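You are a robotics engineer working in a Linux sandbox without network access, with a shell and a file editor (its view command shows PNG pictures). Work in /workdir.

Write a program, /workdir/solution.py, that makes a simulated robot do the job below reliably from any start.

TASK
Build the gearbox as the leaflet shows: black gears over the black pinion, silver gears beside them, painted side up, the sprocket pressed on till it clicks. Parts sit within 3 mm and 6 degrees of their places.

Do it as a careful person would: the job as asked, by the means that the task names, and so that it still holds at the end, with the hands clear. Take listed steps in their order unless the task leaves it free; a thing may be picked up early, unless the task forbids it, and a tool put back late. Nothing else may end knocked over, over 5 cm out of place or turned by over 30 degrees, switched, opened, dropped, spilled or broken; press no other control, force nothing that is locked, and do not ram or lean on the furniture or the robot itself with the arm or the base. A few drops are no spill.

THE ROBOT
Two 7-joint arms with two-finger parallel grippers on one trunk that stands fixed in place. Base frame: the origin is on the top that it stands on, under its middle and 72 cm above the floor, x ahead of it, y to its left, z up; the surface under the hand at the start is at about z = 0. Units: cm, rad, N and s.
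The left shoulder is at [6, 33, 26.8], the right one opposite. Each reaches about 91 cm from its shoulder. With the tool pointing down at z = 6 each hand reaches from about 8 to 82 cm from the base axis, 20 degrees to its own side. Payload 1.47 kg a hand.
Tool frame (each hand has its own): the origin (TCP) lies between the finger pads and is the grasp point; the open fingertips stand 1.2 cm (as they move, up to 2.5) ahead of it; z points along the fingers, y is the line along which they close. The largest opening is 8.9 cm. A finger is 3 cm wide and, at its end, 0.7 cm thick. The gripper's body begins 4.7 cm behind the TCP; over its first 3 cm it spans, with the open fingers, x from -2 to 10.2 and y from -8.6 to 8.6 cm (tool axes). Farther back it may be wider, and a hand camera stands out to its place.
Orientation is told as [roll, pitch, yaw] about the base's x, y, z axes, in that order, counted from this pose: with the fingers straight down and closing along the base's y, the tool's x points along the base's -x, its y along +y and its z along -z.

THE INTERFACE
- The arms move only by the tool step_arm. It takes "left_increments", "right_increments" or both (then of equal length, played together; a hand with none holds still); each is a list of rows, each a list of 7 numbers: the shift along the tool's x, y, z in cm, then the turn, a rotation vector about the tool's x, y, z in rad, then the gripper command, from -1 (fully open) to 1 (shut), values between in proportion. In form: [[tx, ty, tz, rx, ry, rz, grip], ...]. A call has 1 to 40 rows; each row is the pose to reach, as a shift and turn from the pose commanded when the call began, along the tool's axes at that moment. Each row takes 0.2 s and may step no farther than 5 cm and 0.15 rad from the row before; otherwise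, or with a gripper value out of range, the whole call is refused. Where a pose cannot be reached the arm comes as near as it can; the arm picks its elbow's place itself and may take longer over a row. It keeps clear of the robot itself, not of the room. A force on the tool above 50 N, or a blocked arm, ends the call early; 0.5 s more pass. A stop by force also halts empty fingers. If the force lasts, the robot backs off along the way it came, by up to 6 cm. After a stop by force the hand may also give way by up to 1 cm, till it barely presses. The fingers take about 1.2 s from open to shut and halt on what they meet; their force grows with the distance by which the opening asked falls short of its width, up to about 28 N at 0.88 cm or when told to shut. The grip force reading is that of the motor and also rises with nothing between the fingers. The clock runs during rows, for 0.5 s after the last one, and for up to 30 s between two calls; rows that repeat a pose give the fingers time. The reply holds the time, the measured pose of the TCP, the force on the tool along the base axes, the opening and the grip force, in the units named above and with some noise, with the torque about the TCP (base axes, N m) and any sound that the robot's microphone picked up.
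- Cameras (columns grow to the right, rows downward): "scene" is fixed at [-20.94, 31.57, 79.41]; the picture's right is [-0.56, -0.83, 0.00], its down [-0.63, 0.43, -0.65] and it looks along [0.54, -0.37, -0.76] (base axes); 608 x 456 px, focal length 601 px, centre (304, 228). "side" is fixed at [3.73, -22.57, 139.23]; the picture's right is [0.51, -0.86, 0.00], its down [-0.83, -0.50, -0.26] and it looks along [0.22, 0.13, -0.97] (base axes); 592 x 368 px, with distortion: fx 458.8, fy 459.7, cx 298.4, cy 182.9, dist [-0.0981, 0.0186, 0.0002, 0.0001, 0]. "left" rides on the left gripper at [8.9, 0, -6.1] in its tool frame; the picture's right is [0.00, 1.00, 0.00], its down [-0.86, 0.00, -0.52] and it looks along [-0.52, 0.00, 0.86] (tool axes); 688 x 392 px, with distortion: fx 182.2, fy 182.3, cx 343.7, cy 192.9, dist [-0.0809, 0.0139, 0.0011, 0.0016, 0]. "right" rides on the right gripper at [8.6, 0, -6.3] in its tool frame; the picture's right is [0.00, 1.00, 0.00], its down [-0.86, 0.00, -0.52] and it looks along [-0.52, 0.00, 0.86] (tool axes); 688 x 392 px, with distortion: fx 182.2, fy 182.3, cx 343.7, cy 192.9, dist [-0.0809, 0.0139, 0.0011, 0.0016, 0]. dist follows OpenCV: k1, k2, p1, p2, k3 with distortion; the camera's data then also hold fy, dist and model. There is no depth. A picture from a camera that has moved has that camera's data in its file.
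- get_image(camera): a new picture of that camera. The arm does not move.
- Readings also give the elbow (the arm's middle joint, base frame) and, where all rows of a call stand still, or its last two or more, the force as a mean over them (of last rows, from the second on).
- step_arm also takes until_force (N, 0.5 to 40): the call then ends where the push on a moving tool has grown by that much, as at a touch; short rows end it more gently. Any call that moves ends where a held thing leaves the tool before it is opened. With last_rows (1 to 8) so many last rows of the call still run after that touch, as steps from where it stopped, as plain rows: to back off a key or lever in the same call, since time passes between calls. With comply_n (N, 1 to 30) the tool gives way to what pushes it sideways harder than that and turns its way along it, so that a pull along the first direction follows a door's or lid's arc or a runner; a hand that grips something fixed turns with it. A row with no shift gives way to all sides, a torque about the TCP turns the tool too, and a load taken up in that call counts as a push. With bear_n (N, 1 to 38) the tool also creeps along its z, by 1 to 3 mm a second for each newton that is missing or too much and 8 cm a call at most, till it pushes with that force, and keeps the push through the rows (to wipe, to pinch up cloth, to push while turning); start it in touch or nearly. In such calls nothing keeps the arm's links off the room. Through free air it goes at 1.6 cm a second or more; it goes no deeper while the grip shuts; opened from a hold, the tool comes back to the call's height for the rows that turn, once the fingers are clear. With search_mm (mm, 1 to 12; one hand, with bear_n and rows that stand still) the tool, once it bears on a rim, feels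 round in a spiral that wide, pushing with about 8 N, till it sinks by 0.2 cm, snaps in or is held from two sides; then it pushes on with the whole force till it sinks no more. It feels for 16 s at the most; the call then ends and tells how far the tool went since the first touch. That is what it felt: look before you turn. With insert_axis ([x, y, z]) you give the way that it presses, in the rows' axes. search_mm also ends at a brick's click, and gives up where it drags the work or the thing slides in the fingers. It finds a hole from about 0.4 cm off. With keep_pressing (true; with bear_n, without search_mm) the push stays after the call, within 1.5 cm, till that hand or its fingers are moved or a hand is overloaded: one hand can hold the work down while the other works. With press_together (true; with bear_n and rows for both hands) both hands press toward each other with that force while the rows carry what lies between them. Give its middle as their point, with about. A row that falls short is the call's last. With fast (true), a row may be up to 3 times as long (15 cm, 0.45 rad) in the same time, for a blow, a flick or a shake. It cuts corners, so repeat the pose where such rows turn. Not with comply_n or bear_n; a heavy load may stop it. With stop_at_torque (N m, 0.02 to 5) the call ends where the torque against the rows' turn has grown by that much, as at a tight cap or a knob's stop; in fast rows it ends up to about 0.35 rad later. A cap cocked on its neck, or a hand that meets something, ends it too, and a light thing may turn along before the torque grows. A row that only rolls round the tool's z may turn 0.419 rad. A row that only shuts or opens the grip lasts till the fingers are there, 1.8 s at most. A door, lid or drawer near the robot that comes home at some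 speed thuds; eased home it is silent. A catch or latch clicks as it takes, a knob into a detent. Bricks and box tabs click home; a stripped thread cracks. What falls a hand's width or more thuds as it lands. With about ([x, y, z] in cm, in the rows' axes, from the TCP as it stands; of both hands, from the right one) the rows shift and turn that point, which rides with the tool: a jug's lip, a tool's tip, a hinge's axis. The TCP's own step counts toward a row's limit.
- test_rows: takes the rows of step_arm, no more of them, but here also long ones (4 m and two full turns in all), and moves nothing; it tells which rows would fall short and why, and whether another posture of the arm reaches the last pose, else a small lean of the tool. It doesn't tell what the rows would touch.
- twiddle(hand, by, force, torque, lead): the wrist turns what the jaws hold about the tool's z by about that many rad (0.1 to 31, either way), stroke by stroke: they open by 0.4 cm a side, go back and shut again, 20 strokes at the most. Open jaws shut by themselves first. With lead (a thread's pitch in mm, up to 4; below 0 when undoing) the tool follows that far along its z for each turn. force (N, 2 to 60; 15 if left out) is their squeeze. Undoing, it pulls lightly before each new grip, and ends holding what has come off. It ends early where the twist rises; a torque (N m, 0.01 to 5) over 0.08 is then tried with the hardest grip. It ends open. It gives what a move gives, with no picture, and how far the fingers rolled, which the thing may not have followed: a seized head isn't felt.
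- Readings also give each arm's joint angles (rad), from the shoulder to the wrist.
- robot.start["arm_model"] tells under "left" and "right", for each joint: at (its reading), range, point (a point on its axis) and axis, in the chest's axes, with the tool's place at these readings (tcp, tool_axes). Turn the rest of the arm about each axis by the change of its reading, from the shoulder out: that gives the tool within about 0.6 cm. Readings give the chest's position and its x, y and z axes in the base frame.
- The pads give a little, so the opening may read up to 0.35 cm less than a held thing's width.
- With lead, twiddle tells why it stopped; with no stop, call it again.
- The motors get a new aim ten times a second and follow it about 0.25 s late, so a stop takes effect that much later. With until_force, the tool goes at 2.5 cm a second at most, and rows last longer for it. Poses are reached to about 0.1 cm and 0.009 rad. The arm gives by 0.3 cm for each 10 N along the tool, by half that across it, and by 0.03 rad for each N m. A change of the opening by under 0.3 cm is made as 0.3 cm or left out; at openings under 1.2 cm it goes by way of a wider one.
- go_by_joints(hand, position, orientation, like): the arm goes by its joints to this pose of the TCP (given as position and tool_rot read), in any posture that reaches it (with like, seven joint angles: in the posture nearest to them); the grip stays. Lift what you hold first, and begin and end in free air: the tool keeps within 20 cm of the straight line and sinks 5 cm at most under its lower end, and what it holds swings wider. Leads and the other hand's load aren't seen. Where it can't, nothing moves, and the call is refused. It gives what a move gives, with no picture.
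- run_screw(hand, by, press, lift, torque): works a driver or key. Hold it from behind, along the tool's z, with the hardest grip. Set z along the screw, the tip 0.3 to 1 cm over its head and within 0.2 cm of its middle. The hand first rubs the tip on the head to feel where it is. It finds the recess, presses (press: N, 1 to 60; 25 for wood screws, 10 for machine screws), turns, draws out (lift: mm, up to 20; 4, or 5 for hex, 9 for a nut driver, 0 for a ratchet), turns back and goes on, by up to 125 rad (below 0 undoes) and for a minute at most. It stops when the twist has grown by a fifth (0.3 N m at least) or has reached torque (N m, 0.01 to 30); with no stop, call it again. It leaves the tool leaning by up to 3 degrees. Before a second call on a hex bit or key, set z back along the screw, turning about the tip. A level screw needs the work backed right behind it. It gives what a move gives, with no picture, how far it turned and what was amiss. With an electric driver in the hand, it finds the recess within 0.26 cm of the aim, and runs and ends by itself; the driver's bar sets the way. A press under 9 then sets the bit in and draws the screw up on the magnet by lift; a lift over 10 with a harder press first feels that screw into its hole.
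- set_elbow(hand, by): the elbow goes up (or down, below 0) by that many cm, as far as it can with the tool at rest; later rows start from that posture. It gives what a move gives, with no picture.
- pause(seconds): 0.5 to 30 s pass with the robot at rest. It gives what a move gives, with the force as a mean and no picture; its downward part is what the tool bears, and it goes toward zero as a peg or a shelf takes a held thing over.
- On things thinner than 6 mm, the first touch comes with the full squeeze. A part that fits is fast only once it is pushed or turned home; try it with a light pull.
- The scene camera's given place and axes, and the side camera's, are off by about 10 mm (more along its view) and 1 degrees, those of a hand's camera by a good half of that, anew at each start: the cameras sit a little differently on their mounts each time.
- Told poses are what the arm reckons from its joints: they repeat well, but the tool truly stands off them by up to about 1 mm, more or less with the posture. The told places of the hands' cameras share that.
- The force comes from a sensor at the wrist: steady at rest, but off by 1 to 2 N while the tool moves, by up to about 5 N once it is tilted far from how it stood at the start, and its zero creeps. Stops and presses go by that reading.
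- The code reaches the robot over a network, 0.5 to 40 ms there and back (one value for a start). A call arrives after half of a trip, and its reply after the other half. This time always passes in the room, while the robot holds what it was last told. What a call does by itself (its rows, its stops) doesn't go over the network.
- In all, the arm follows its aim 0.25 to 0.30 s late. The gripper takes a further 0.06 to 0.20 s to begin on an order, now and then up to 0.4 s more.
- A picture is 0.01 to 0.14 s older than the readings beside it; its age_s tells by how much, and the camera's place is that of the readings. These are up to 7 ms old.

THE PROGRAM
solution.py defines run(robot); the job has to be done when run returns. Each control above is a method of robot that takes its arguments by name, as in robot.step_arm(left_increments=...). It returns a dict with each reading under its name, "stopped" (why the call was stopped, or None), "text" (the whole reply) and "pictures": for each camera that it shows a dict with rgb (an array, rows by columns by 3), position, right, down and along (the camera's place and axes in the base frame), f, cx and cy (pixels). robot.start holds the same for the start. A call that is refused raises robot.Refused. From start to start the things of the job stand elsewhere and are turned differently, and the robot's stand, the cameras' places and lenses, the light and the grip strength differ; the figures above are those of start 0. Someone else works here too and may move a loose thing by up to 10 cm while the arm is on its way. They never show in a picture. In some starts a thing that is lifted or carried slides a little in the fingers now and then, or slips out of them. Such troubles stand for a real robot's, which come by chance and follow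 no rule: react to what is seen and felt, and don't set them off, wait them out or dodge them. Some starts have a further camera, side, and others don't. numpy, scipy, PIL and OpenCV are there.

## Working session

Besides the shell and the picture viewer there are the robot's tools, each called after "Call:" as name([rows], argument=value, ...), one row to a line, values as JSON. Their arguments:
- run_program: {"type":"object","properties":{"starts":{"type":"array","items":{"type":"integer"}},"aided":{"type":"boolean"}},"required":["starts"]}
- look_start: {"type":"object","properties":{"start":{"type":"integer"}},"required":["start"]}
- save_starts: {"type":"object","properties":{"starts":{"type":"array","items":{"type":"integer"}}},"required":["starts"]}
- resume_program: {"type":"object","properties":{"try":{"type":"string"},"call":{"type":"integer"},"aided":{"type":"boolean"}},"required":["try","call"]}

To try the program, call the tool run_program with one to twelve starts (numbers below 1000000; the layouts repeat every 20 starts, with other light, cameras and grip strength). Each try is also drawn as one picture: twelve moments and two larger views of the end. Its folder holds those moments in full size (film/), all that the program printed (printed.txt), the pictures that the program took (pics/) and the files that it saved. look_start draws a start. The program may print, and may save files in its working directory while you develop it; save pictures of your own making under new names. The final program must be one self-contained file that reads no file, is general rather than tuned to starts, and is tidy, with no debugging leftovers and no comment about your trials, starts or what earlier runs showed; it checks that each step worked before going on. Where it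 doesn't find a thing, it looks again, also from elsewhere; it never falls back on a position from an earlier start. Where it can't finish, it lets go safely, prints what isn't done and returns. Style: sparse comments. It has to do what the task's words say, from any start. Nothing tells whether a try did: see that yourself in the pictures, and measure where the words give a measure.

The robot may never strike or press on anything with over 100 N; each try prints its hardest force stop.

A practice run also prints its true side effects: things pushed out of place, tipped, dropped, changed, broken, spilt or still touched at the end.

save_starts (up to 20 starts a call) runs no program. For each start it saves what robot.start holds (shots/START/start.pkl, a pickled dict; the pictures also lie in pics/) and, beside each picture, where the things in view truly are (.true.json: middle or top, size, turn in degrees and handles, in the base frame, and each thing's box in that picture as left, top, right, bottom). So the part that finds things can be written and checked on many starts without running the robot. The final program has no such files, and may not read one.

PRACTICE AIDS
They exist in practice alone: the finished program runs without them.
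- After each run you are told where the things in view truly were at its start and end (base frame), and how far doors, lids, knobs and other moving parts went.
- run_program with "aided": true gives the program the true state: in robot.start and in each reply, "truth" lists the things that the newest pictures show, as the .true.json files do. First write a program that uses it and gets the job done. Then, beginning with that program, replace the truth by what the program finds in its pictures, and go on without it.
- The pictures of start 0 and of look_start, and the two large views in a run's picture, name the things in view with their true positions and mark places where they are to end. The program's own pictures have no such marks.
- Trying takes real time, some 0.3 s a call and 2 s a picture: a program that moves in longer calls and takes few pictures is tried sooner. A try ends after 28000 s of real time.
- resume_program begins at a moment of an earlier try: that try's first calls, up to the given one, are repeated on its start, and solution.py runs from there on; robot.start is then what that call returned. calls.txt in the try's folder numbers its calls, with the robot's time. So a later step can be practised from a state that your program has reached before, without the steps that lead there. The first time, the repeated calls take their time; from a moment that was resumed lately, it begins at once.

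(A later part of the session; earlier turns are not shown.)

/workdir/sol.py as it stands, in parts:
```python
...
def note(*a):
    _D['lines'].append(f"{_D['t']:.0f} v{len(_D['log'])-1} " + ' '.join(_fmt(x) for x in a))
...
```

```bash
cd /workdir && export PYTHONPATH=tmp:$PYTHONPATH && cmp solution.py final_v3.py && cmp solution.py runs/048_start169/solution.py && echo same; ./py tmp/endm.py '04[78]'; cat tmp/endpics.py; ./py tmp/endpics.py '04[78]'
```

```text
same
047_start160 [28.36 -7.05  1.52] sprocket +0.00 (0.41) bearing +0.00 (0.83) bridge -0.30 (0.13)
048_start161 [28.55 -2.08  1.51] sprocket +0.00 (0.32) bearing -0.20 (0.82) bridge -0.60 (0.14)
048_start162 [28.39 -1.94  1.52] sprocket +0.00 (0.37) bearing -0.05 (0.81) bridge -0.35 (0.12)
048_start163 [28.44 -1.89  1.52] sprocket +0.00 (0.32) bearing +0.00 (0.81) bridge -0.50 (0.14)
048_start164 [28.48  3.08  1.56] sprocket +0.00 (0.43) bearing +0.00 (0.80) bridge -0.40 (0.11)
048_start165 [28.42 -6.97  1.48] sprocket +0.05 (0.37) bearing +0.00 (0.84) bridge -0.50 (0.13)
048_start166 [ 28.4  -12.02   1.51] sprocket +0.00 (0.40) bearing +0.00 (0.83) bridge -0.55 (0.13)
048_start167 [28.59  7.89  1.47] sprocket +0.00 (0.34) bearing -0.20 (0.83) bridge -0.35 (0.13)
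048_start168 [23.58  3.09  1.48] sprocket +0.00 (0.30) bearing +0.00 (0.84) bridge -0.60 (0.11)
048_start169 [ 28.48 -12.1    1.5 ] sprocket +0.00 (0.38) bearing +0.00 (0.82) bridge -0.25 (0.11)
import sys,glob,json,cv2,numpy as np,re
tiles=[]
for d in sorted(glob.glob(f'runs/{sys.argv[1]}_start*')):
    f=sorted(glob.glob(d+'/pics/*.png'),key=lambda s:int(s.split('/')[-1].split('_')[0]))[-1]
    im=cv2.imread(f)[40:290,200:490]; im=cv2.resize(im,None,fx=1.35,fy=1.35,interpolation=cv2.INTER_CUBIC)
    cv2.putText(im,d.split('start')[1],(5,22),0,0.8,(0,0,255),2); tiles.append(im)
while len(tiles)%4: tiles.append(tiles[0]*0)
cv2.imwrite('tmp/o.png',np.vstack([np.hstack(tiles[i:i+4]) for i in range(0,len(tiles),4)]))
```

View /workdir/tmp/o.png

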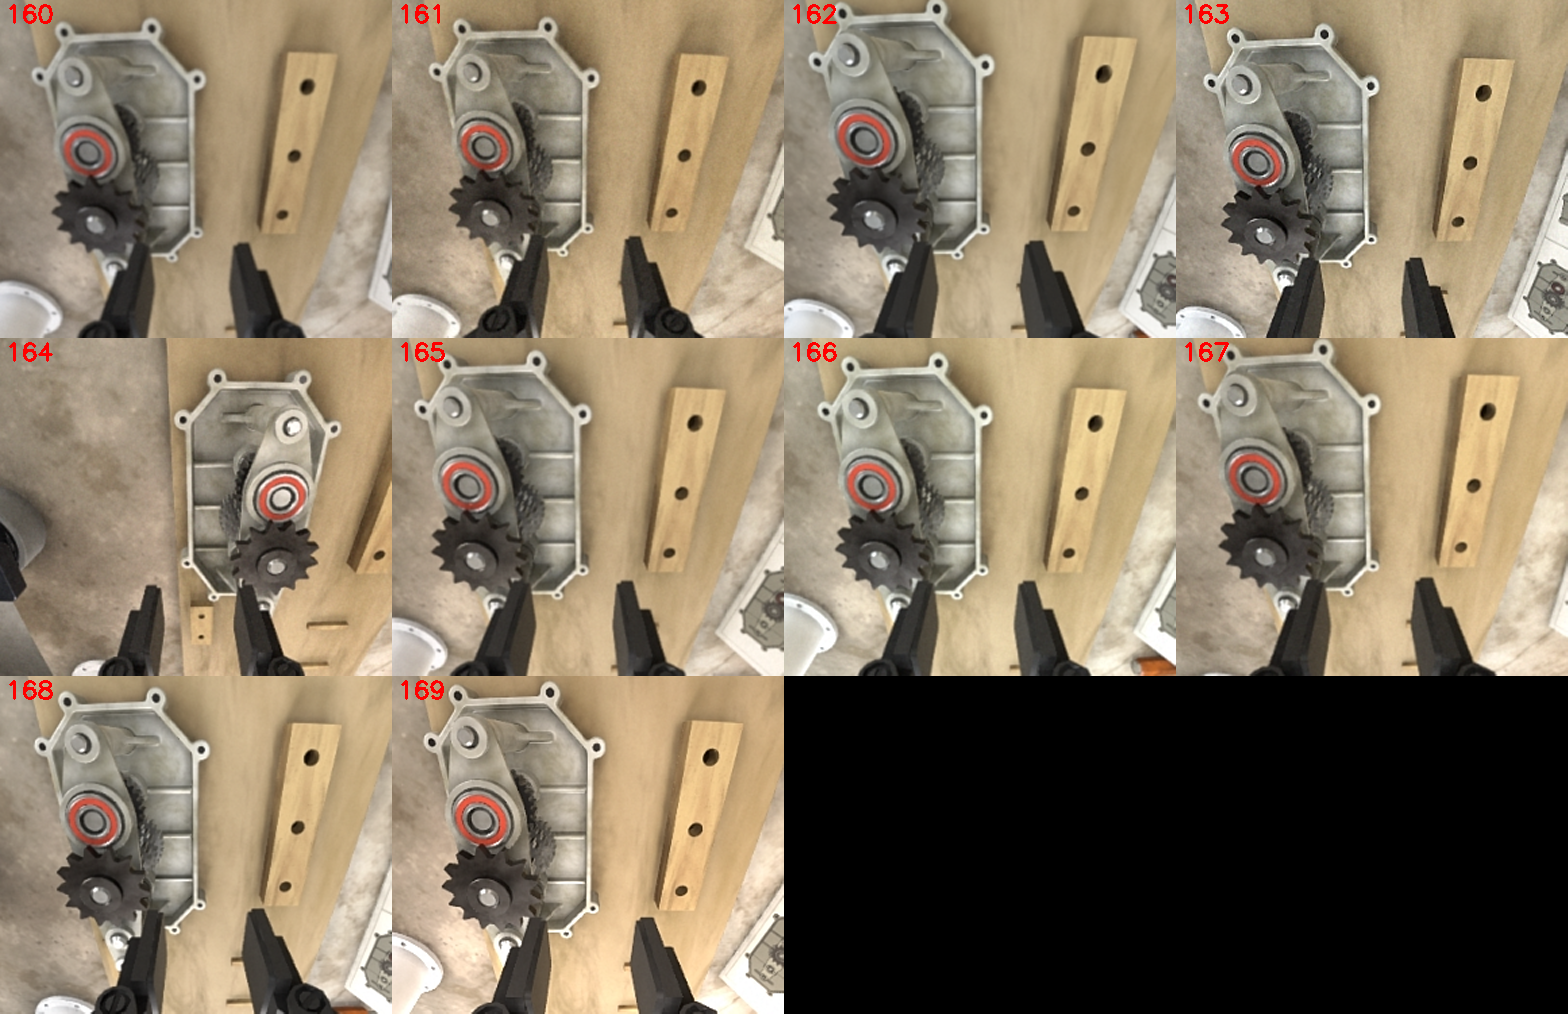

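```bash
cd /workdir && for d in runs/045_start13? runs/047_start* runs/048_start*; do awk -v d=$d '/get_image/{n=c;c=0;next}/step_arm/{c++}END{print d, "moves between the last two pictures:", n}' $d/calls.txt; done; grep -h "sprocket .* \(True\|False\)$" runs/045_start13?/notes.txt | grep -v grasp; grep -c "note(\|pickle\|open(\|truth" solution.py
```

```text
runs/045_start132 moves between the last two pictures: 21
runs/045_start135 moves between the last two pictures: 11
runs/045_start138 moves between the last two pictures: 12
runs/047_start160 moves between the last two pictures: 11
runs/048_start161 moves between the last two pictures: 11
runs/048_start162 moves between the last two pictures: 12
runs/048_start163 moves between the last two pictures: 11
runs/048_start164 moves between the last two pictures: 1
runs/048_start165 moves between the last two pictures: 11
runs/048_start166 moves between the last two pictures: 11
runs/048_start167 moves between the last two pictures: 11
runs/048_start168 moves between the last two pictures: 11
runs/048_start169 moves between the last two pictures: 11
956 v102 sprocket 10.51 True
1056 v115 sprocket 10.41 True
896 v98 sprocket 10.56 True
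0
```

```bash
cd /workdir && awk '/get_image/{m=n;n=c;c=0;next}/step_arm/{c++}END{print m, n}' runs/048_start164/calls.txt; cmp solution.py runs/047_start160/solution.py && echo unchanged
```

```text
12 1
unchanged
```

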